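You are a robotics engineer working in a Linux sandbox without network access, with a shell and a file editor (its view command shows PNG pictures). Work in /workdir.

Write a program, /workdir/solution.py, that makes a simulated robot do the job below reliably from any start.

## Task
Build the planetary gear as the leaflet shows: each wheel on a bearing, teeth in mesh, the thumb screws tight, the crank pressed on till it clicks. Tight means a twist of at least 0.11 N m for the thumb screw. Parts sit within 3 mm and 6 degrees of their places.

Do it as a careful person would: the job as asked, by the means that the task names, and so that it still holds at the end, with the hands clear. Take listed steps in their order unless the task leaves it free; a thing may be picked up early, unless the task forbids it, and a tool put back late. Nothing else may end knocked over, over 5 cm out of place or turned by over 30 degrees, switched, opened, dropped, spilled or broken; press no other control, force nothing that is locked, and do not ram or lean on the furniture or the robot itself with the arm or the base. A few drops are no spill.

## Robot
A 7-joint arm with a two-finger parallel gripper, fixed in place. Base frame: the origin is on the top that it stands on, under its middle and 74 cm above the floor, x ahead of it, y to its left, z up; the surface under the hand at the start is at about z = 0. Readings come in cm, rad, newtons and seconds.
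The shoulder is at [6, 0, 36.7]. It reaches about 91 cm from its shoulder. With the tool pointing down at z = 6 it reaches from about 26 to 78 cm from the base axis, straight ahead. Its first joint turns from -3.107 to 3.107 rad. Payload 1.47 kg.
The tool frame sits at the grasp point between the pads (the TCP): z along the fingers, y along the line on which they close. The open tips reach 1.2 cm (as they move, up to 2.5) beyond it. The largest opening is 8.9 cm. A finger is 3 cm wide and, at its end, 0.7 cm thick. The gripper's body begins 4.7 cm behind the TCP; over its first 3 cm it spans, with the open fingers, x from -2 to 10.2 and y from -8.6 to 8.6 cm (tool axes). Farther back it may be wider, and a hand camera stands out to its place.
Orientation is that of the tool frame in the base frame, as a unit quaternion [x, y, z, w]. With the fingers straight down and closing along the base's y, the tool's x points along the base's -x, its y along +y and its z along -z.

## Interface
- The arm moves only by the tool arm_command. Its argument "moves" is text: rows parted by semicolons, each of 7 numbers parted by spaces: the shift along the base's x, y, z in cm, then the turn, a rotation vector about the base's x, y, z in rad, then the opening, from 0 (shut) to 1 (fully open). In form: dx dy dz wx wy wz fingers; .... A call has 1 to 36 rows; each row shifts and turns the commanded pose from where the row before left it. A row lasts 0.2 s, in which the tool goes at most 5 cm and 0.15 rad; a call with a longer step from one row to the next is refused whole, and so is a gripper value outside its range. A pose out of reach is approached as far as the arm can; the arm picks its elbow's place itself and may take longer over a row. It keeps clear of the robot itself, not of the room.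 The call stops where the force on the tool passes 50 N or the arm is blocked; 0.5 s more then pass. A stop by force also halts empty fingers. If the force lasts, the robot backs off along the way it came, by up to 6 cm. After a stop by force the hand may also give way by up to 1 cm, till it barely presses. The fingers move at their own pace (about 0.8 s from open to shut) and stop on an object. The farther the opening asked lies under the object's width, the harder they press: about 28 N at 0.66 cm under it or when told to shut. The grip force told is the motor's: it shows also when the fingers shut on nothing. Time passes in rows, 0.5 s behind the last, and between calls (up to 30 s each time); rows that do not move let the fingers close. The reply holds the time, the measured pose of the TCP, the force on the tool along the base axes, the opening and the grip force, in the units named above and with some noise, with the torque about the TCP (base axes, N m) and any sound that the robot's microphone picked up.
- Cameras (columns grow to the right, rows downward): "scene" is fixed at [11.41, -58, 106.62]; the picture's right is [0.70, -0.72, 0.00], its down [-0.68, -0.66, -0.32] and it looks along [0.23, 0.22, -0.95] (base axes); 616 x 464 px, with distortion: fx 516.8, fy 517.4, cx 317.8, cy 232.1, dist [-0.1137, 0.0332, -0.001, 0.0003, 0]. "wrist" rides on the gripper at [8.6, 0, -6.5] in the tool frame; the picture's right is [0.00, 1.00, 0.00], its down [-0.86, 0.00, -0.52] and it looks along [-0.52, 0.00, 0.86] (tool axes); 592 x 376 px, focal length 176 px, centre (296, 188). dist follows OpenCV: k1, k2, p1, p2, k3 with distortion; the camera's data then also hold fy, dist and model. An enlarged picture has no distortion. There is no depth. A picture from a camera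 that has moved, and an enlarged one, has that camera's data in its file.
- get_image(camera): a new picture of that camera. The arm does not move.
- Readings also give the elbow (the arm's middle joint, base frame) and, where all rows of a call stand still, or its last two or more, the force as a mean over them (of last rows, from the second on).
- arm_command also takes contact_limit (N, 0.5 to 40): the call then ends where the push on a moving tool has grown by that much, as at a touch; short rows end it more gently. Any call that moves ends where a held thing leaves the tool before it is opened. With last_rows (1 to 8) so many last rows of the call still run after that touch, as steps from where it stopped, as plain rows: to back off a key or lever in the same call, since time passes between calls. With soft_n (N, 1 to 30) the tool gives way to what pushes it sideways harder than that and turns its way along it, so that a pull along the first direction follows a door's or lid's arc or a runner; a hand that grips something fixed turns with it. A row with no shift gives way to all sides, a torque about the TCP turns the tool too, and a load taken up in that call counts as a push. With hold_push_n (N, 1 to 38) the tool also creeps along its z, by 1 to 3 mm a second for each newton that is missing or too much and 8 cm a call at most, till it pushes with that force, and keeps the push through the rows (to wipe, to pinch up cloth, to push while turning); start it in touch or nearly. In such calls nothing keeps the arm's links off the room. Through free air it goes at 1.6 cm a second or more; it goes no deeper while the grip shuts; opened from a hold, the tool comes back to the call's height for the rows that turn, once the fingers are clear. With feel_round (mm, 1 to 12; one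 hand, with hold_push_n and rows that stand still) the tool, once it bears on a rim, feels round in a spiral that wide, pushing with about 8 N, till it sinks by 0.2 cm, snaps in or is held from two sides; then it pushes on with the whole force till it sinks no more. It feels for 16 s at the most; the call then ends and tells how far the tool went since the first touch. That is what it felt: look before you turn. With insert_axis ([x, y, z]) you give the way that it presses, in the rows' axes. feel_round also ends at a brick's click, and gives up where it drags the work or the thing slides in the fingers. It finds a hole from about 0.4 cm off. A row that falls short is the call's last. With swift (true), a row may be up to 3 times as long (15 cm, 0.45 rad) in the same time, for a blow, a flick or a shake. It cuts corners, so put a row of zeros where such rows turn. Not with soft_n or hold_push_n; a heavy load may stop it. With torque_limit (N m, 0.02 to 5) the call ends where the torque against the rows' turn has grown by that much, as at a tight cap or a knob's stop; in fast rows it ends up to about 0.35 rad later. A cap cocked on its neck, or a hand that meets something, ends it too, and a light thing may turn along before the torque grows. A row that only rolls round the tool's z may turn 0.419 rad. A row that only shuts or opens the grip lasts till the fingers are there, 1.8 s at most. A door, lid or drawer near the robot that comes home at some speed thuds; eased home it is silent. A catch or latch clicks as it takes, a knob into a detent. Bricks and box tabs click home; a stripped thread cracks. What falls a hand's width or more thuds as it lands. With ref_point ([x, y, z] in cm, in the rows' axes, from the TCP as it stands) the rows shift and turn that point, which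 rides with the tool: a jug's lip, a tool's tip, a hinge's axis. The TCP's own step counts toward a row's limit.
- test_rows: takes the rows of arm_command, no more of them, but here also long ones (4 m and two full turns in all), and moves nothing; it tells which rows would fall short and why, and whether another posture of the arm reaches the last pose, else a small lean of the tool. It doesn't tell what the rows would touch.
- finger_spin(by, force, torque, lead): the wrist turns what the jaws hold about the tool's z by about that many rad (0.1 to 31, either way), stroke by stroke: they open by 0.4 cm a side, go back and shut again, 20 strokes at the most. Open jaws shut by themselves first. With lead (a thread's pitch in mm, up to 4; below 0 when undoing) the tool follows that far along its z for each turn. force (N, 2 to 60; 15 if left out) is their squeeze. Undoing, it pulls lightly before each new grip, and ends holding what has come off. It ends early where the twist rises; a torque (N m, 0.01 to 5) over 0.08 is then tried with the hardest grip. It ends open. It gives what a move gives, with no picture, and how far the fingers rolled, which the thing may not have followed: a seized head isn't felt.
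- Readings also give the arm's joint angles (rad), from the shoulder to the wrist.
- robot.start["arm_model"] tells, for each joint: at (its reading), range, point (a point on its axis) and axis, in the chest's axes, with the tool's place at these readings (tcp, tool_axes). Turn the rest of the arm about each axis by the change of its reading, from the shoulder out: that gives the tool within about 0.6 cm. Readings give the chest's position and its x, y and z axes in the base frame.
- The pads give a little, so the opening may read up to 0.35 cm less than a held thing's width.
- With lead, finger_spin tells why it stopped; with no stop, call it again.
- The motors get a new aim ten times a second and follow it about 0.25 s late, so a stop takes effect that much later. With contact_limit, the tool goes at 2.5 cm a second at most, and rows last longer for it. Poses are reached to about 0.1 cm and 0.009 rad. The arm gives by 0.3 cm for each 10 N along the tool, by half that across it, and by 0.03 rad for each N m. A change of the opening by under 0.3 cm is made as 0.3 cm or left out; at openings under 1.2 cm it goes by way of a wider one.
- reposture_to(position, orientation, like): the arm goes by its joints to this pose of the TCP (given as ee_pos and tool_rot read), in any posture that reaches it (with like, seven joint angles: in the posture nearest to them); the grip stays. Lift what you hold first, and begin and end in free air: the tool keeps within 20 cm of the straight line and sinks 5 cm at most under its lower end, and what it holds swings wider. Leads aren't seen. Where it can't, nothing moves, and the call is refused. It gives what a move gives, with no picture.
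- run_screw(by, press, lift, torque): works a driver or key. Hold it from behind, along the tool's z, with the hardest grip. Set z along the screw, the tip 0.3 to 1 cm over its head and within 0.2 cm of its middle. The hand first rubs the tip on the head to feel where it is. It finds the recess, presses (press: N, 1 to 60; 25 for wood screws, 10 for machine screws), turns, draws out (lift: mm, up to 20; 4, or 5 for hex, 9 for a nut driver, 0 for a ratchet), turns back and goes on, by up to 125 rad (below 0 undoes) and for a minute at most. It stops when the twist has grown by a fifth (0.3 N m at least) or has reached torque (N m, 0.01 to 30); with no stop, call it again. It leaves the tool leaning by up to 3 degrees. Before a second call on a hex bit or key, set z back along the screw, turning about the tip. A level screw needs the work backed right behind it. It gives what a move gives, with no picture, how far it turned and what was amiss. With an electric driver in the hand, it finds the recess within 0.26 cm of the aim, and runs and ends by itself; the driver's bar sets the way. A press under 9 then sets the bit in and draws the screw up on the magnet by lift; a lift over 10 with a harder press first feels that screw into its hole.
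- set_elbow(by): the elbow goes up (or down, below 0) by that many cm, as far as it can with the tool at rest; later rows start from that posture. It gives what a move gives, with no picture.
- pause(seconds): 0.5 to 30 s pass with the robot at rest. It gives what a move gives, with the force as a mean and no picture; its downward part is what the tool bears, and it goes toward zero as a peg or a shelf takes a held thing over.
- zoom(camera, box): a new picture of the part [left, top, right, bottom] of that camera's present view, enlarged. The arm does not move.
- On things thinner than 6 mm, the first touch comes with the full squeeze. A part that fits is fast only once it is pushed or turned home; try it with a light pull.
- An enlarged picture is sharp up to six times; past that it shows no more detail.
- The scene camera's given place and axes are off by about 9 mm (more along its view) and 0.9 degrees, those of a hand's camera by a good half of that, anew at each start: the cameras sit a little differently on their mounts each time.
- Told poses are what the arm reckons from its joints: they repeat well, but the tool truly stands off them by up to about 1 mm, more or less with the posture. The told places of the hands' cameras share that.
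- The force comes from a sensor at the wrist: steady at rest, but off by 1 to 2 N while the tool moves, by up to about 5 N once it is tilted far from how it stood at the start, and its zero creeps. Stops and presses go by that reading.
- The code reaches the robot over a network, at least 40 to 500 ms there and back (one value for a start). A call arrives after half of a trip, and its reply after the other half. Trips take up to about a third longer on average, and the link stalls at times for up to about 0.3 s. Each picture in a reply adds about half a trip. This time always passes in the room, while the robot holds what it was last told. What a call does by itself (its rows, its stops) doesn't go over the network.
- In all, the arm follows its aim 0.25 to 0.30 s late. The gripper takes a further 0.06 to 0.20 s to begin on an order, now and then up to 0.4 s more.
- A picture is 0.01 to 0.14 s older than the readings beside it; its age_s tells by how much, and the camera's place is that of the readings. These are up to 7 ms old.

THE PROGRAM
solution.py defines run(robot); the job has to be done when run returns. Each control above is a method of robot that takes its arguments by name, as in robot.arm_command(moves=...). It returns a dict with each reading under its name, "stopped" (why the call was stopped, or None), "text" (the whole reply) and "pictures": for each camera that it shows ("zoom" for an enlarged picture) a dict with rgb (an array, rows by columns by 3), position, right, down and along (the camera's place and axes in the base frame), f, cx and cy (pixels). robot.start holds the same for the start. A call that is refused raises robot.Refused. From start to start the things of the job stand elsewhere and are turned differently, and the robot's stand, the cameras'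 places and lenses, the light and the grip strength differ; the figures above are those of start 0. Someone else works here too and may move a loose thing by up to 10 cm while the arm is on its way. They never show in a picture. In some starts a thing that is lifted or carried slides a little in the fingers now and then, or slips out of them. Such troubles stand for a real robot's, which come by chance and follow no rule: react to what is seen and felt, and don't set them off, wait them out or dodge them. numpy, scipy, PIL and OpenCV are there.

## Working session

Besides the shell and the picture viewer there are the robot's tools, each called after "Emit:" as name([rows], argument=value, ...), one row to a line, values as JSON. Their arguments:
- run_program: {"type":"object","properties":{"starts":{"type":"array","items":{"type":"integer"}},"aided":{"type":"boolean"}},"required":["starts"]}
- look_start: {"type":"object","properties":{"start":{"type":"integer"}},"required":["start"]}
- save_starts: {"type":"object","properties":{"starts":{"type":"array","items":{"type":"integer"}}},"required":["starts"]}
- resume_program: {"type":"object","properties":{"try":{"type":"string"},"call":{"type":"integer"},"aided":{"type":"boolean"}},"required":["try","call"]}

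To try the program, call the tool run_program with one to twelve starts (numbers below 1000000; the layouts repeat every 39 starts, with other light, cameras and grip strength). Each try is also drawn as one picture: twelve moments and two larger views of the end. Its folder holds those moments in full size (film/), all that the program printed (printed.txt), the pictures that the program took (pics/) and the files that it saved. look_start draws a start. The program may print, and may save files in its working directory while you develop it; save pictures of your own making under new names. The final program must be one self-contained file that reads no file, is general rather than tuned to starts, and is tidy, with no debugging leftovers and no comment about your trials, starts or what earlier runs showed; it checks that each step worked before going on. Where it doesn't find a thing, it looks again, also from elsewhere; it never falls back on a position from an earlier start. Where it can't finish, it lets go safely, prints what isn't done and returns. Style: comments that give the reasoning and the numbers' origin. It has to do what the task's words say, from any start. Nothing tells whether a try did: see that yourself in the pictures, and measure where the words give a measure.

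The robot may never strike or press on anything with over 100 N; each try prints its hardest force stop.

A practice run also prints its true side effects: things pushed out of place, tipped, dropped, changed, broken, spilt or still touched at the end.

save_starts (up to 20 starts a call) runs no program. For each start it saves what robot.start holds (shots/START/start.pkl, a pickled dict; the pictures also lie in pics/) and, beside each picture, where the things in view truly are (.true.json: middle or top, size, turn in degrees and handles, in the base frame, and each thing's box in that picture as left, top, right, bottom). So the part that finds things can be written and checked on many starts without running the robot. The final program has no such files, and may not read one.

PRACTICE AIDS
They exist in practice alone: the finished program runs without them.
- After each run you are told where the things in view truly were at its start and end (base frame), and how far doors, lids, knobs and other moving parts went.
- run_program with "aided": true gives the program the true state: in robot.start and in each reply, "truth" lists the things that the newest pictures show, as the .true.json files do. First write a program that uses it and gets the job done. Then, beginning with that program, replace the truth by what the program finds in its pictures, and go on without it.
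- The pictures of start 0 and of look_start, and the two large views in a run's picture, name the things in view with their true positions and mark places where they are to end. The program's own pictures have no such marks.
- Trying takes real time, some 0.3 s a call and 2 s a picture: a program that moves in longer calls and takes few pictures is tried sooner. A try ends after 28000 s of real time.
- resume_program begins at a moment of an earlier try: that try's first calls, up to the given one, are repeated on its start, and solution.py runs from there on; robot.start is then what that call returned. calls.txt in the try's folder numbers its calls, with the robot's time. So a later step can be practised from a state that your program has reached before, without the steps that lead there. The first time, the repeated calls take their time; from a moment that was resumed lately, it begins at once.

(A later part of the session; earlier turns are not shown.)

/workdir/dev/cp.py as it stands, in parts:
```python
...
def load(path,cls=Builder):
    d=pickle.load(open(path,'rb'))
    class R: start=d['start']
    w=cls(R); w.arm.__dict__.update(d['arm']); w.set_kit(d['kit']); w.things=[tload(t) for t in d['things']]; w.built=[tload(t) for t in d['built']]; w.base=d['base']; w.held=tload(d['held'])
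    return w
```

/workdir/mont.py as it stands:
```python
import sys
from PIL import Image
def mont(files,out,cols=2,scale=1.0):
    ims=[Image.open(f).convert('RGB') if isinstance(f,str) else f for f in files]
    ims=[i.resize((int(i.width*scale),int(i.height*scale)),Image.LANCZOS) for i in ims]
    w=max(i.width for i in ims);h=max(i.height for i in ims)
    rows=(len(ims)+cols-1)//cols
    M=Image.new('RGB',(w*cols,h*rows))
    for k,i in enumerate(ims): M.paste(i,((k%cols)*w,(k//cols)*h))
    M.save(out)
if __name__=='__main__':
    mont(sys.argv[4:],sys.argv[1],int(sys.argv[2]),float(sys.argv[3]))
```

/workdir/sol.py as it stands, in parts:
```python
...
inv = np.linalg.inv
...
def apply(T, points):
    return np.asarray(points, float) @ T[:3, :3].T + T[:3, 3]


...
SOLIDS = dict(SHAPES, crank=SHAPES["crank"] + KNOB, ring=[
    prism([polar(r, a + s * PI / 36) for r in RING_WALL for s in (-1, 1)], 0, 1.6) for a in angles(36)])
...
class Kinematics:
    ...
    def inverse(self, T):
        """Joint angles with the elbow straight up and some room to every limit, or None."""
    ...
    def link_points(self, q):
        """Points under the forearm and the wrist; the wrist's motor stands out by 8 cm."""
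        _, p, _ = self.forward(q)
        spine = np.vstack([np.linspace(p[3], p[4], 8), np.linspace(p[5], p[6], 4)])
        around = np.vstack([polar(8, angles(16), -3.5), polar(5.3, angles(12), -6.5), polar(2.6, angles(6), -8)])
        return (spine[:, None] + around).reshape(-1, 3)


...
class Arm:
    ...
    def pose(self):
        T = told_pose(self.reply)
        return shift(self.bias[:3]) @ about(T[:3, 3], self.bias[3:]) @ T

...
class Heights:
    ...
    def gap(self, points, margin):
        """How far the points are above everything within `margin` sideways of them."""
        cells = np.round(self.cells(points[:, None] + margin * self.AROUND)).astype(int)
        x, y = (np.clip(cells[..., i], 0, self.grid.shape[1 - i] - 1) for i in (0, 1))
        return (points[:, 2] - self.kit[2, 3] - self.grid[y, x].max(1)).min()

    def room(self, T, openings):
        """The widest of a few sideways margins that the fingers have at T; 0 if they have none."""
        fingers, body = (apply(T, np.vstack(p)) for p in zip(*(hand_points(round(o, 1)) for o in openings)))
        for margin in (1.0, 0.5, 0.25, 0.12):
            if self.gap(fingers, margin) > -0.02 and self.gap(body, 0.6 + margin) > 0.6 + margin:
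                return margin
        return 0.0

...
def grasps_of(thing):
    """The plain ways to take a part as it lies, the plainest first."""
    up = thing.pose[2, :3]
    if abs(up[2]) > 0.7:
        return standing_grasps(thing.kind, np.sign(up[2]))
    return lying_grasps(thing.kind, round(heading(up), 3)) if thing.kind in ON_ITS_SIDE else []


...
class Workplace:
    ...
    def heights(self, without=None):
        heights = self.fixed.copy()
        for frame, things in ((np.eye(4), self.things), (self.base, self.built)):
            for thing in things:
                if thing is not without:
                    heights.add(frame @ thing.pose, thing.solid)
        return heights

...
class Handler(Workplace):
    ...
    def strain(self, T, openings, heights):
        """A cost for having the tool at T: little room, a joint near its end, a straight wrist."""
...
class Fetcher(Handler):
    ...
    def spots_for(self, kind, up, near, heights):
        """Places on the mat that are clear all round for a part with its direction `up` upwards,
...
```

```bash
cd /workdir && cat dev/lg.sh && grep -n "TROUBLE\|^# plan\|^# examine\|CHECKPOINT" runs/020_start11/log.txt | sed -n '30,90p' | cut -c1-200
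```

```text
#!/bin/bash
# lg.sh run_start from to  : notes between two call numbers;  add "all" for the calls too
awk -v a=$2 -v b=$3 -v all=$4 '/^[0-9]/{n=$1; if(all&&n>=a&&n<=b)print; next} n>=a&&n<=b&&!/EXTRA \{.stopped/' /workdir/runs/$1/log.txt | sed "s/{'stopped in row.*//; s/  */ /g; s/\[ /[/g; s/ \]/]/g; s/-0\. /0 /g; s/0\. /0 /g; s/arm_com //; s/'contact_limit': /lim/" | cut -c1-${W:-150}
609:# examine 427 planet 0.95 merit 1.0 [  8.99 -15.95   0.88] tilt 0.0
610:# plan planet direct ('cost', 0.0, 'open', 5.26, 'z.up', -1.0, 'cam', 0.0)
652:# CHECKPOINT 7 call 455
661:# examine 462 sun 0.96 merit 0.98 [23.09  2.81  0.84] tilt 0.0
662:# plan sun direct ('cost', 0.0, 'open', 3.2, 'z.up', -1.0, 'cam', 0.0)
707:# CHECKPOINT 8 call 489
717:# examine 497 ring 0.98 merit 0.76 [-19.5    4.04   0.85] tilt 0.0
718:# plan ring direct None
719:# plan ring grasp standing None
720:# plan ring awkwa standing None
721:# plan ring direct None
722:# plan ring grasp standing None
723:# plan ring awkwa standing None
724:# TROUBLE the fingers cannot get at the ring
743:# examine 513 ring 0.99 merit 0.78 [-19.46   4.08   0.88] tilt 0.0
744:# plan ring direct None
745:# plan ring grasp standing None
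746:# plan ring awkwa standing None
747:# plan ring direct None
748:# plan ring grasp standing None
749:# plan ring awkwa standing None
750:# TROUBLE the fingers cannot get at the ring
770:# examine 530 ring 0.98 merit 0.78 [-19.5    4.08   0.85] tilt 0.0
771:# plan ring direct None
772:# plan ring grasp standing None
773:# plan ring awkwa standing None
774:# plan ring direct None
775:# plan ring grasp standing None
776:# plan ring awkwa standing None
777:# TROUBLE the fingers cannot get at the ring
797:# examine 547 ring 0.99 merit 0.78 [-19.47   4.06   0.86] tilt 0.0
798:# plan ring direct None
799:# plan ring grasp standing None
800:# plan ring awkwa standing None
801:# plan ring direct None
802:# plan ring grasp standing None
803:# plan ring awkwa standing None
804:# TROUBLE the fingers cannot get at the ring
824:# examine 564 ring 0.99 merit 0.78 [-19.47   4.07   0.85] tilt 0.0
825:# plan ring direct None
826:# plan ring grasp standing None
827:# plan ring awkwa standing None
828:# plan ring direct None
829:# plan ring grasp standing None
830:# plan ring awkwa standing None
831:# TROUBLE the fingers cannot get at the ring
851:# examine 581 ring 0.97 merit 0.78 [-19.52   4.07   0.88] tilt 1.77
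852:# plan ring direct None
853:# plan ring grasp standing None
854:# plan ring awkwa standing None
855:# plan ring direct None
856:# plan ring grasp standing None
857:# plan ring awkwa standing None
858:# TROUBLE the fingers cannot get at the ring
877:# examine 597 ring 0.99 merit 0.79 [-19.5    4.05   0.81] tilt 0.0
878:# plan ring direct None
879:# plan ring grasp standing None
880:# plan ring awkwa standing None
881:# plan ring direct None
882:# plan ring grasp standing None
883:# plan ring awkwa standing None
```

```bash
cd /workdir && cat src/50_map.py src/46_survey.py
```

```text
# ---------------------------------------------------------------- what stands in the way

POST = cylinder(5, 0, 90, (-10, 15))
COLUMN = cylinder(7.5, 0, 45, (6, 0))
LEAFLET_SLOPE, LEAFLET_TOP = 1.25, 25.0        # they lean back by about 45 degrees


class Heights:
    """The top of whatever stands on each square millimetre of the table.

    The hand comes from above, so a pose that is clear of this map can be reached and left
    straight up."""

    BOX, CELL = (-85, 60, -50, 60), 0.1
    AROUND = np.vstack([polar(1, angles(8)), np.zeros((1, 3))])

    def __init__(self, kit, leaflet_foot):
        """leaflet_foot(x) is the y in the kit frame at which the leaflets meet the table."""
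        self.kit, self.to_kit = kit, inv(kit)
        self.costs = {}   # of tool poses already weighed against this map
        x, y = (np.arange(a, b, self.CELL) for a, b in (self.BOX[:2], self.BOX[2:]))
        ramp = (y[:, None] - leaflet_foot(x)[None, :]) * LEAFLET_SLOPE
        self.grid = np.clip(ramp, 0, LEAFLET_TOP).astype(np.float32)
        self.add(np.eye(4), [box_points(*STAND, 50), POST, COLUMN])
        self.add(kit, [block(MAT, 0, MAT_TOP), block(RACK, 0, 1.15)]
                 + [cylinder(RACK_BOSS, 0, RACK_TOP, at) for at in RACK_SOCKETS]
                 + PEGS)

    def cells(self, points):
        return (apply(self.to_kit, points)[..., :2] - self.BOX[::2]) / self.CELL

    def add(self, T, pieces):
        for piece in pieces:
            points = apply(T, piece)
            hull = cv2.convexHull(np.round(self.cells(points)).astype(np.int32))
            x0, y0 = np.maximum(hull.min((0, 1)), 0)
            x1, y1 = hull.max((0, 1)) + 1
            window = self.grid[y0:max(y1, 0), x0:max(x1, 0)]
            if window.size:
                layer = np.zeros_like(window)
                cv2.fillConvexPoly(layer, hull - (x0, y0), float((points[:, 2] - self.kit[2, 3]).max()))
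                np.maximum(window, layer, out=window)

    def clear(self, point, radius):
        cv2.circle(self.grid, tuple(int(round(v)) for v in self.cells(point)), int(radius / self.CELL), 0, -1)

    def copy(self):
        other = object.__new__(Heights)
        other.__dict__.update(self.__dict__, grid=self.grid.copy(), costs={})
        return other

    def gap(self, points, margin):
        """How far the points are above everything within `margin` sideways of them."""
        cells = np.round(self.cells(points[:, None] + margin * self.AROUND)).astype(int)
        x, y = (np.clip(cells[..., i], 0, self.grid.shape[1 - i] - 1) for i in (0, 1))
        return (points[:, 2] - self.kit[2, 3] - self.grid[y, x].max(1)).min()

    def room(self, T, openings):
        """The widest of a few sideways margins that the fingers have at T; 0 if they have none."""
        fingers, body = (apply(T, np.vstack(p)) for p in zip(*(hand_points(round(o, 1)) for o in openings)))
        for margin in (1.0, 0.5, 0.25, 0.12):
            if self.gap(fingers, margin) > -0.02 and self.gap(body, 0.6 + margin) > 0.6 + margin:
                return margin
        return 0.0

    def lets_pass(self, T, points):
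        return self.gap(apply(T, points), 1.2) > 1.2

    def free_spots(self, radius):
        """Places on the mat with nothing but bare mat within the radius, and how much more."""
        bare = cv2.distanceTransform((abs(self.grid - MAT_TOP) < 0.01).astype(np.uint8), cv2.DIST_L2, 5) * self.CELL
        spots = apply(self.kit, plane_grid(MAT, MAT_TOP, 2.0).reshape(-1, 3))
        x, y = np.round(self.cells(spots)).astype(int).T
        return spots[bare[y, x] > radius], bare[y, x][bare[y, x] > radius] - radius


# ---------------------------------------------------------------- finding the loose parts

class Thing:
    """Something loose: a part whose pose has been measured, or as yet only a patch in the survey."""

    def __init__(self, kind, pose, solid=None, merit=1.0):
        self.kind, self.pose, self.merit = kind, pose, merit
        self.measured = solid is None
        self.solid = SOLIDS[kind] if solid is None else solid

    @property
    def points(self):
        return apply(self.pose, np.vstack(self.solid))

    def distance(self, point):
        """How far a point lies outside the thing as seen from above; negative within it."""
        hull = cv2.convexHull(self.points[:, :2].astype(np.float32))
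        return -cv2.pointPolygonTest(hull, (float(point[0]), float(point[1])), True)

    @property
    def middle(self):
        points = self.points
        return (points.min(0) + points.max(0)) / 2


# One enlarged picture of a tile resolves 0.7 mm, a third of the pitch of a screw's knurl.
TILES = [(x, x + 16, y, y + 22) for y, xs in ((-25, (-37, -21, -5, 11, 27)), (-3, (27, 11, -5, -21, -37)))
         for x in xs]
# The table beyond those, where a dropped part may roll to.
OUTER_TILES = [(x, x + 16, y, y + 22) for x in (-53, 43) for y in (-25, -3)]
# Area of a part seen from above in cm2, and the greatest height that it may reach.
PATCHES = {"planet": (9.5, 3.2), "spacer": (1.8, 3.1), "sun": (13, 7.6), "ring": (42, 3.2),
           "carrier": (22, 2.2), "crank": (10, 3.6)}


def disc(radius):
    return cv2.getStructuringElement(cv2.MORPH_ELLIPSE, (2 * int(radius) + 1,) * 2)


def saturation(rgb):
    return 1 - (rgb.min(-1) + 10) / (rgb.max(-1) + 10)


class Survey:
    """Maps of the table, in the kit frame, of the parts' colours and of fine grey detail."""

    BOX, CELL, LEVEL = (-53, 59, -25, 19), 1 / 16, 1.6

    def __init__(self, kit):
        self.kit = kit
        self.grid = plane_grid(self.BOX, self.LEVEL, self.CELL)
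        self.maps = {name: np.zeros(self.grid.shape[:2], np.float32)
                     for name in (*PATCHES, "stripes", "seal")}

    def furniture(self, view):
        """Where the picture shows the mat's own fittings and edges, or the robot's stand."""
        pieces = edges_of(MAT, 0, MAT_TOP) + [block(LABEL, MAT_TOP, MAT_TOP), block(RACK, MAT_TOP, 1.15),
                                              block((-50, 55, -35, TABLE_EDGE), 0, 0)]
        pieces += [cylinder(RACK_BOSS, MAT_TOP, RACK_TOP, at) for at in RACK_SOCKETS]
        pieces += PEGS
        mask = silhouette(view, self.kit, pieces)
        stand = box_points(*STAND, 3)
        stand = stand[(stand - view.eye) @ view.camera[:3, 2] > 3]
        return mask | silhouette(view, np.eye(4), [stand]) if len(stand) > 2 else mask

    def add(self, tile, view, base, built):
        """Enters a tile, leaving out the base plate's edges and pins and the parts built on it."""
        box = np.array(tile) + [-2, 2, -2, 2]
        flat = functools.partial(view.from_above, frame=self.kit, box=box, z=self.LEVEL, cell=self.CELL)
        gear = silhouette(view, base, edges_of(PLATE, MAT_TOP, PLATE_TOP) + SOLIDS["base"][1:])
        parts = np.zeros_like(gear)
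        for part in built:
            parts |= silhouette(view, base @ part.pose, part.solid)
        loose, free = (cv2.dilate(flat(mask)[0], disc(0.3 / self.CELL)) == 0
                       for mask in (parts, parts | gear | self.furniture(view) | (saturation(view.rgb) > 0.3)))
        light, known = flat(view.light)
        layers = {kind: flat(colourfulness(view.rgb, kind))[0] for kind in PATCHES}
        layers["stripes"] = knurl(light, 1 / self.CELL, (known & free).astype(np.float32))
        layers["seal"] = seal(light, 1 / self.CELL)
        margin = int(2 / self.CELL)
        column, row = ((np.array(tile[::2]) - self.BOX[::2]) / self.CELL).astype(int)
        for name, layer in layers.items():
            layer = (layer * (known & loose))[margin:-margin, margin:-margin]
            self.maps[name][row:row + layer.shape[0], column:column + layer.shape[1]] = layer

    def patch(self, kind, outline, height, merit):
        middle = outline.mean(0) * [1, 1, 0]
        if middle[0] > MAT[1] + 4.5 or middle[1] > MAT[3] + 3:
            # The sheets behind the mat and the row of spares beside it have like colours.
            merit, height = 0.2 * min(merit, 1), min(height, 3.0)
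        elif kind == "crank":   # its black knob may stick out to either side
            outline = (outline[:, None] + polar(2.8, angles(8))).reshape(-1, 3)
        return Thing(kind, self.kit @ shift(middle), [prism(outline - middle, 0, height)], merit)

    def things(self):
        found = []
        for kind, (area, height) in PATCHES.items():
            mask = cv2.morphologyEx((self.maps[kind] > 0.33).astype(np.uint8), cv2.MORPH_CLOSE, disc(2))
            count, labels, stats, _ = cv2.connectedComponentsWithStats(mask)
            for label in range(1, count):
                share = stats[label, cv2.CC_STAT_AREA] * self.CELL ** 2 / area
                if (share > 0.3 or share * area > 3) and (kind != "spacer" or share < 2.7):
                    points = self.grid[labels == label].astype(np.float32)
                    hull = points[cv2.convexHull(points[:, :2].copy(), returnPoints=False).ravel()]
                    found.append(self.patch(kind, hull, height, min(share, 1 / share)))
        taken = np.zeros(self.grid.shape[:2], bool)
        for kind, name, least in (("bearing", "seal", 0.57), ("screw", "stripes", 0.021)):
            score = self.maps[name]
            peaks = np.argwhere((score == cv2.dilate(score, np.ones((15, 15)))) & (score > least))
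            for row, column in sorted(peaks, key=lambda at: -score[tuple(at)])[:12]:
                if not taken[row, column]:
                    at = self.grid[row, column]
                    taken |= norm(self.grid - at, axis=-1) < 1.8
                    found.append(self.patch(kind, at + polar(1.25, angles(12)), 2.8, score[row, column] / least))
        return found


def knurl(light, scale, free=1.0):
    """How densely light and dark lines lie side by side; a lone edge gives little."""
    lines = cv2.GaussianBlur(light, (0, 0), 0.03 * scale) - cv2.GaussianBlur(light, (0, 0), 0.1 * scale)
    return cv2.GaussianBlur(np.minimum(abs(lines), 0.06) * free, (0, 0), 0.45 * scale)


def seal(light, scale):
    """Likeness to the face of a bearing: a dark seal between two steel rings."""
    radius = norm(plane_grid((-1.1, 1.11, -1.1, 1.11), 0, 1 / scale), axis=-1)
    dark = (radius > SEAL[0]) & (radius < SEAL[1])
    steel = (radius > 0.4) & (radius < 1.08) & ~dark
    area = (dark | steel).astype(np.float32)
    pattern = (steel / steel.sum() - dark / dark.sum()).astype(np.float32)
    mean, square = (cv2.filter2D(image, -1, area / area.sum()) for image in (light, light ** 2))
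    return cv2.filter2D(light, -1, pattern) / (2 * np.sqrt(np.maximum(square - mean ** 2, 0)) + 0.05)
```

```bash
cd /workdir && W=330 dev/lg.sh 020_start11 0 110 | grep -i "survey" | head; W=400 dev/lg.sh 020_start11 489 515; ls runs/020_start11 | head -30 | tr '\n' ' '; ls runs/020_start11/film
```

```text
# survey 10 [('pla', -18, -20, 0.8), ('pla', -20, -8, 0.8), ('pla', -12, -8, 0.8), ('spa', 0, -19, 0.8), ('spa', 29, -15, 0.9), ('spa', 9, 11, 0.6), ('sun', 23, 3, 1.0), ('rin', -20, 4, 0.8), ('car', -4, 13, 0.8), ('cra', 11, -5, 0.9), ('bea', -17, -15, 1.4), ('bea', -11, -15, 1.4), ('bea', -28, -15, 1.3), ('bea', -22, -15, 1.2)
# CHECKPOINT 8 call 489
# teeth 491 [-0.04 0.03 0.86] [0.19 0.14 0.19]
# examine 497 ring 0.98 merit 0.76 [-19.5 4.04 0.85] tilt 0.0
# plan ring direct None
# plan ring grasp standing None
# plan ring awkwa standing None
# plan ring direct None
# plan ring grasp standing None
# plan ring awkwa standing None
# TROUBLE the fingers cannot get at the ring
# survey 4 [('spa', 0, -19, 0.7), ('spa', 9, 11, 0.8), ('rin', -20, 4, 0.8), ('car', -4, 13, 0.8)]
# teeth 509 [0.26 -0.16 0.61] [0.2 0.19 0.18]
# examine 513 ring 0.99 merit 0.78 [-19.46 4.08 0.88] tilt 0.0
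# plan ring direct None
# plan ring grasp standing None
# plan ring awkwa standing None
# plan ring direct None
# plan ring grasp standing None
# plan ring awkwa standing None
# TROUBLE the fingers cannot get at the ring
after3.pkl after3.png after7.pkl after7.png calls.txt cp_0.pkl cp_1.pkl cp_2.pkl cp_3.pkl cp_4.pkl cp_5.pkl cp_6.pkl cp_7.pkl cp_8.pkl ex112.jpg ex112.pkl ex176.jpg ex176.pkl ex200.jpg ex200.pkl ex252.jpg ex252.pkl ex276.jpg ex276.pkl ex326.jpg ex326.pkl ex363.jpg ex363.pkl ex405.jpg ex405.pkl 00_0s.png
01_37s.png
02_73s.png
03_130s.png
04_181s.png
05_251s.png
06_352s.png
07_486s.png
08_634s.png
09_783s.png
10_919s.png
11_1060s.png
```

View /workdir/runs/020_start11/film.png

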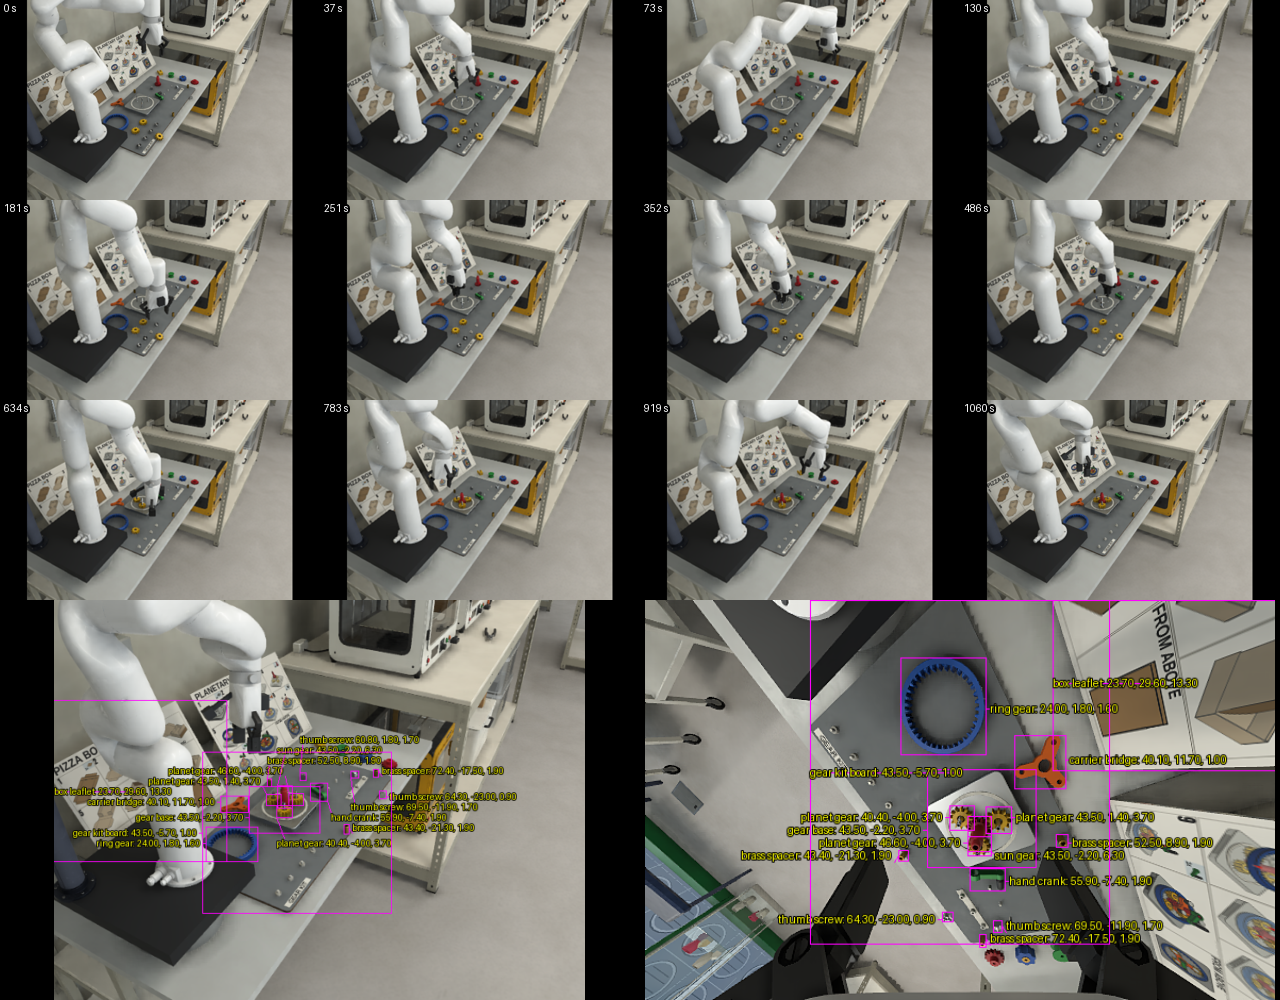

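```bash
cd /workdir && cat dev/off.py dev/cp.py; W=400 dev/lg.sh 020_start47 480 620 | grep -i -A3 "examine.*ring"; W=400 dev/lg.sh 020_start11 0 110 | grep -i "survey" | cut -c300-
```

```text
import sys, json, pickle, glob, time
sys.path.insert(0,'/workdir')
from sol import *
from PIL import Image
from mont import mont
np.set_printoptions(suppress=True,precision=3,linewidth=170)
def loadpic(path):
    d=json.load(open(path+'.json')); d['rgb']=np.array(Image.open(path+'.png').convert('RGB')); return d
def vload(d): return View(d['picture'],d['mount'],d['gains'])
def overlay(view,pts,s=2,col=(255,0,255),im=None):
    if im is None: im=cv2.resize(view.picture['rgb'],None,fx=s,fy=s,interpolation=cv2.INTER_CUBIC)
    for u in view.project(pts)*s-0.5: cv2.circle(im,(int(round(u[0])),int(round(u[1]))),1,col,-1)
    return im
def truth0(s): return json.load(open(f'/workdir/shots/{s}/pics/000_scene.true.json'))['things']
def kit0(s):
    b=[t for t in truth0(s) if t['name']=='skate bearing']; yaw=rad(b[0]['yaw'])
    c=np.mean([t['centre'] for t in b],0); c[2]=0
    return shift(c)@turn(yaw*Z)@shift(19.25,15,0)
class Dummy:
    def __init__(s,n): s.start=pickle.load(open(f'/workdir/shots/{n}/start.pkl','rb'))
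STARTS=[0,2,3,4,6,8,10,12,16,17]
def data(s): return pickle.load(open(f'/workdir/runs/006_start{s}/data.pkl','rb'))
KIND={'skate bearing':'bearing','planet gear':'planet','sun gear':'sun','ring gear':'ring','brass spacer':'spacer','carrier bridge':'carrier','thumb screw':'screw','crank':'crank','hand crank':'crank'}
import sys; sys.path.insert(0,'/workdir/dev')
from off import *
def tload(d):
    if d is None: return None
    t=object.__new__(Thing); t.__dict__.update(d); return t
def load(path,cls=Builder):
    d=pickle.load(open(path,'rb'))
    class R: start=d['start']
    w=cls(R); w.arm.__dict__.update(d['arm']); w.set_kit(d['kit']); w.things=[tload(t) for t in d['things']]; w.built=[tload(t) for t in d['built']]; w.base=d['base']; w.held=tload(d['held'])
    return w
# examine 483 ring 0.99 merit 0.78 [-19.55 3.99 0.88] tilt 0.0
# plan ring direct None
# plan ring grasp standing ('cost', 1.65, 'open', 2.82, 'z.up', -0.85, 'cam', -0.52)
# fit 486 ring 0.69 [0.02 0.09 0 0 0 0.01]
--
# examine 502 ring 0.99 merit 1.0 [16.92 4.05 0.88] tilt 0.0
# examine 506 spacer 0.93 merit 0.77 [21.58 -3.26 0.8] tilt 0.0
# plan ring direct ('cost', 0.4, 'open', 2.82, 'z.up', -1.0, 'cam', 0.0)
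# fit 509 ring 0.92 [0 0.01 0 0 0 0.06]
5, 1.3), ('bea', -22, -15, 1.2), ('scr', 17, 4, 2.2), ('scr', 20, -21, 2.0), ('scr', 25, -9, 1.9), ('
```

```bash
cd /workdir && cat > dev/t_ring.py <<'E'
import sys; sys.path.insert(0,'/workdir/dev')
from cp import *
w=load('/workdir/runs/020_start11/cp_8.pkl')
d=pickle.load(open('/workdir/runs/020_start11/ex497.pkl','rb'))
th=[t for t in w.things if t.kind=='ring'][0]; th.pose=d['pose']; th.solid=SOLIDS['ring']; th.measured=True
for t in w.things: print(t.kind,apply(inv(w.kit),t.middle),t.merit,t.measured)
H=w.heights(th)
print('spots',w.spots_for('ring',Z,th.middle,H))
for g in grasps_of(th):
    T=th.pose@g.pose
    if g.cost>1.1: break
    r=H.room(T,(g.width+1.2,g.width)); q=w.arm.kin.inverse(T)
    if r and g.cost in(0,): print(round(g.cost,2),g.fitting,T[:3,3],r,q,None if q is None else H.gap(w.arm.kin.link_points(q),1),w.strain(T,(g.width+1.2,g.width),H))
n=[ (round(g.cost,2),round(w.strain(th.pose@g.pose,(g.width+1.2,g.width),H),2)) for g in grasps_of(th)]
print([x for x in n if x[1]<99][:20])
E
python3 dev/t_ring.py; python3 - <<'E'
import pickle
s=pickle.load(open('/workdir/shots/11/start.pkl','rb')); print(s['arm_model']['range'])
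E
```

```text
planet [37.469  8.969  1.5  ] 0.18904003109211037 False
spacer [ -0.219 -19.312   1.55 ] 0.7638888888888888 False
spacer [ 28.719 -15.313   1.55 ] 0.9179282868525898 False
spacer [37.531 -7.812  1.5  ] 0.19320754716981134 False
spacer [ 9.125 11.25   1.55 ] 0.642361111111111 False
sun [ 37.594 -16.406   1.5  ] 0.15555036223416688 False
ring [-19.502   4.045   1.648] 0.06398809523809523 True
ring [-19.531   3.906   1.6  ] 0.7624450432562757 False
carrier [-3.72  13.061  1.1  ] 0.7823308792887901 False
crank [11.219 -4.625  1.8  ] 0.88125 False
crank [37.438  0.531  1.5  ] 0.14666284732168433 False
screw [16.75  3.75  1.4 ] 2.2169511 False
screw [ 20.187 -20.937   1.4  ] 1.9951695 False
screw [25.437 -9.187  1.4  ] 1.9469714 False
screw [15.062 -3.625  1.4  ] 1.6039034 False
screw [40.625 18.188  1.4  ] 0.2 False
screw [37.5   18.375  1.4  ] 0.2 False
screw [25.    18.937  1.4  ] 0.2 False
screw [31.75  18.438  1.4  ] 0.2 False
screw [33.562 18.25   1.4  ] 0.2 False
screw [19.    18.937  1.4  ] 0.2 False
screw [28.312 18.562  1.4  ] 0.2 False
spots []
[]
[[-3.05433, 3.05433], [-2.02458, 2.05949], [-3.05433, 3.05433], [-0.05236, 3.15905], [-3.05433, 3.05433], [-1.65806, 3.10669], [-3.05433, 3.05433]]
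```

```bash
cd /workdir && sed -i "s/th=\[t for t in w.things if t.kind=='ring'\]\[0\]/th=max([t for t in w.things if t.kind=='ring'],key=lambda t:t.merit)/; s/^for t in w.things: print.*/print([(t.kind,apply(inv(w.kit),t.middle),t.merit) for t in w.things if t.kind=='ring'])/" dev/t_ring.py && python3 dev/t_ring.py
```

```text
[('ring', array([37.5  , -7.906,  1.5  ]), np.float64(0.06398809523809523)), ('ring', array([-19.502,   4.045,   1.648]), np.float64(0.7624450432562757))]
spots [array([26.47 , -6.067,  0.744]), array([28.464,  1.934,  0.744]), array([22.466, -0.07 ,  0.744])]
0.0 True [29.68   1.477  3.739] 1.0 [ 0.063  0.28   0.     2.999  0.    -0.137 -1.421] -20.090934333350205 inf
0.0 True [29.68   1.477  3.739] 1.0 [ 0.061  0.28   0.     2.999  0.    -0.137  1.719] -20.09093288699153 inf
0.0 True [29.506  3.463  3.739] 1.0 [ 0.147  0.28   0.     2.998  0.    -0.136 -1.686] -20.090938249324434 inf
0.0 True [29.506  3.463  3.739] 1.0 [ 0.145  0.28   0.     2.998  0.    -0.136  1.453] -20.090939692339337 inf
0.0 True [28.663  5.27   3.739] 1.0 [ 0.229  0.277  0.     3.013  0.    -0.149 -1.953] -20.090918213561665 inf
0.0 True [28.663  5.27   3.739] 1.0 [ 0.227  0.277  0.     3.012  0.    -0.148  1.187] -20.090916551881964 inf
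0.0 True [27.253  6.679  3.739] 1.0 [ 0.305  0.273  0.     3.043  0.    -0.174 -2.226] -20.091497418046 inf
0.0 True [27.253  6.679  3.739] 1.0 [ 0.303  0.273  0.     3.042  0.    -0.173  0.914] -20.091458989241954 inf
0.0 True [25.446  7.521  3.739] 1.0 [ 0.368  0.27   0.     3.083  0.    -0.212  0.629] -23.328354825484375 inf
0.0 True [23.46   7.694  3.739] 1.0 None None inf
0.0 True [21.534  7.177  3.739] 0.25 None None inf
0.0 True [20.671 -2.727  3.739] 0.12 None None inf
0.0 True [22.478 -3.569  3.739] 0.5 None None inf
0.0 True [24.464 -3.742  3.739] 1.0 None None inf
0.0 True [26.39  -3.226  3.739] 1.0 [-0.156  0.27   0.     3.089  0.    -0.217 -0.593] -23.329188743541557 inf
0.0 True [26.39  -3.226  3.739] 0.5 [-0.158  0.27   0.     3.09   0.    -0.219  2.547] -23.329400896476216 inf
0.0 True [28.022 -2.082  3.739] 1.0 [-0.093  0.273  0.     3.046  0.    -0.177 -0.879] -20.091642588724174 inf
0.0 True [28.022 -2.082  3.739] 1.0 [-0.095  0.273  0.     3.047  0.    -0.178  2.26 ] -20.091689443368733 inf
0.0 True [29.165 -0.448  3.739] 1.0 [-0.018  0.277  0.     3.015  0.    -0.151 -1.153] -20.090930016437458 inf
0.0 True [29.165 -0.448  3.739] 1.0 [-0.021  0.277  0.     3.016  0.    -0.151  1.986] -20.090933722672023 inf
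[(1.45, np.float64(0.6)), (1.45, np.float64(0.69)), (1.45, np.float64(0.61)), (1.45, np.float64(0.53)), (1.45, np.float64(0.47)), (1.45, np.float64(0.52)), (1.65, np.float64(0.55)), (1.65, np.float64(0.35)), (1.65, np.float64(0.26)), (1.65, np.float64(0.34)), (1.65, np.float64(0.3)), (1.65, np.float64(0.13)), (1.65, np.float64(0.31)), (1.65, np.float64(0.47)), (1.65, np.float64(0.42)), (2.05, np.float64(0.24)), (2.05, np.float64(0.34)), (2.05, np.float64(3.33)), (2.05, np.float64(0.25)), (2.05, np.float64(3.09))]
```

```bash
cd /workdir && grep -n "TROUBLE" runs/020_start43/log.txt; W=260 dev/lg.sh 020_start43 100 302 | grep -v "^# step\|^# stir\|^# lowered\|^# locate\|^# fit"
```

```text
158:# TROUBLE the way was cut short: stopped in row 17: the held thing left the tool; the commanded pose is now the measured one
# examine 102 bearing 0.98 merit 1.37 [-22. -15.01 1.32] tilt 0.0
# examine 106 crank 0.9 merit 0.93 [-23.88 -18.59 1.93] tilt 89.37
# examine 110 planet 0.91 merit 0.79 [-21.3 -9.81 0.8] tilt 0.0
# plan bearing direct ('cost', 0.8, 'open', 3.4, 'z.up', -1.0, 'cam', 0.0)
# picked bearing 2.21 [-0.01 0 -0.02 0 0 -0.]
# goal 0.77
# TROUBLE the way was cut short: stopped in row 17: the held thing left the tool; the commanded pose is now the measured one
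# survey 4 [('pla', 4, -21, 0.9), ('pla', -13, -8, 0.8), ('spa', 10, -21, 0.7), ('spa', -4, 10, 0.8), ('sun', -5, -21, 1.0), ('rin', -19, 4, 0.7), ('bea', -17, -15, 1.2), ('scr', 8, -13, 2.2)]
# examine 136 bearing 0.98 merit 1.36 [-27.46 -15.01 1.41] tilt 0.0
# plan bearing direct ('cost', 0.8, 'open', 3.4, 'z.up', -1.0, 'cam', 0.0)
# picked bearing 2.21 [0.07 0 -0.04 0 0 0.]
# goal 0.78
# worked bearing 3.36
# pressed 0.03
# BUILT bearing t 269.1 base [-0.02 -0.02 -0.02] -0.0
# CHECKPOINT 2 call 182
# examine 191 bearing 1.0 merit 1.25 [-16.5 -15.02 1.36] tilt 0.0
# plan bearing direct ('cost', 0.0, 'open', 3.4, 'z.up', -1.0, 'cam', 0.0)
# picked bearing 2.21 [0.08 0 -0.03 0 0 -0.]
# goal 0.8
# worked bearing 3.24
# pressed 0.04
# BUILT bearing t 339.1 base [-0.03 0 -0.03] 0.0
# CHECKPOINT 3 call 233
# survey 1 [('spa', -4, 10, 0.8)]
# survey 1 [('pla', 4, -21, 0.9), ('spa', 10, -21, 0.7), ('sun', -5, -21, 1.0), ('scr', 8, -13, 2.2)]
# survey 1 [('rin', -19, 4, 0.7)]
# survey 1 [('pla', -13, -8, 0.8), ('scr', -10, -7, 1.8)]
# survey 1 [('spa', 23, 11, 0.7), ('car', 23, 5, 0.9)]
# survey 1 [('scr', 13, -18, 2.1), ('scr', 16, -10, 1.7)]
# survey 1 []
# survey 1 [('pla', -21, -10, 0.8), ('cra', -22, -19, 0.9)]
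# survey 1 []
# survey 1 []
# survey 1 []
# survey 1 []
# survey 1 []
# survey 1 []
# survey 1 [('spa', -4, 10, 0.7)]
# survey 1 [('pla', 4, -21, 0.8), ('spa', 10, -21, 0.7), ('sun', -5, -21, 1.0), ('scr', 8, -13, 2.3)]
# survey 1 [('rin', -19, 4, 0.9)]
# survey 1 [('pla', -13, -8, 0.8), ('sun', -5, -21, 0.8), ('scr', -10, -7, 1.7), ('scr', -19, -21, 1.6)]
# survey 1 [('spa', 23, 11, 0.7), ('car', 23, 5, 0.9)]
# survey 1 [('spa', 11, -21, 0.5), ('scr', 16, -10, 2.3), ('scr', 13, -18, 2.0)]
# survey 1 []
# survey 1 [('pla', -21, -10, 0.8), ('cra', -22, -19, 0.9)]
# survey 1 []
# survey 1 []
# survey 1 [('spa', -4, 10, 0.9)]
# survey 1 [('pla', 4, -21, 0.9), ('spa', 10, -21, 0.6), ('scr', 8, -13, 1.9)]
# survey 1 [('rin', -20, 4, 0.7)]
# survey 1 [('pla', -13, -8, 0.7), ('scr', -19, -22, 1.7), ('scr', -10, -8, 1.6)]
# survey 1 [('spa', 23, 11, 0.8), ('car', 23, 5, 0.8)]
# survey 1 [('scr', 13, -18, 2.2), ('scr', 16, -9, 1.5)]
# survey 1 []
# survey 1 [('pla', -21, -10, 0.7), ('cra', -21, -19, 0.9)]
# survey 1 []
# survey 1 []
```

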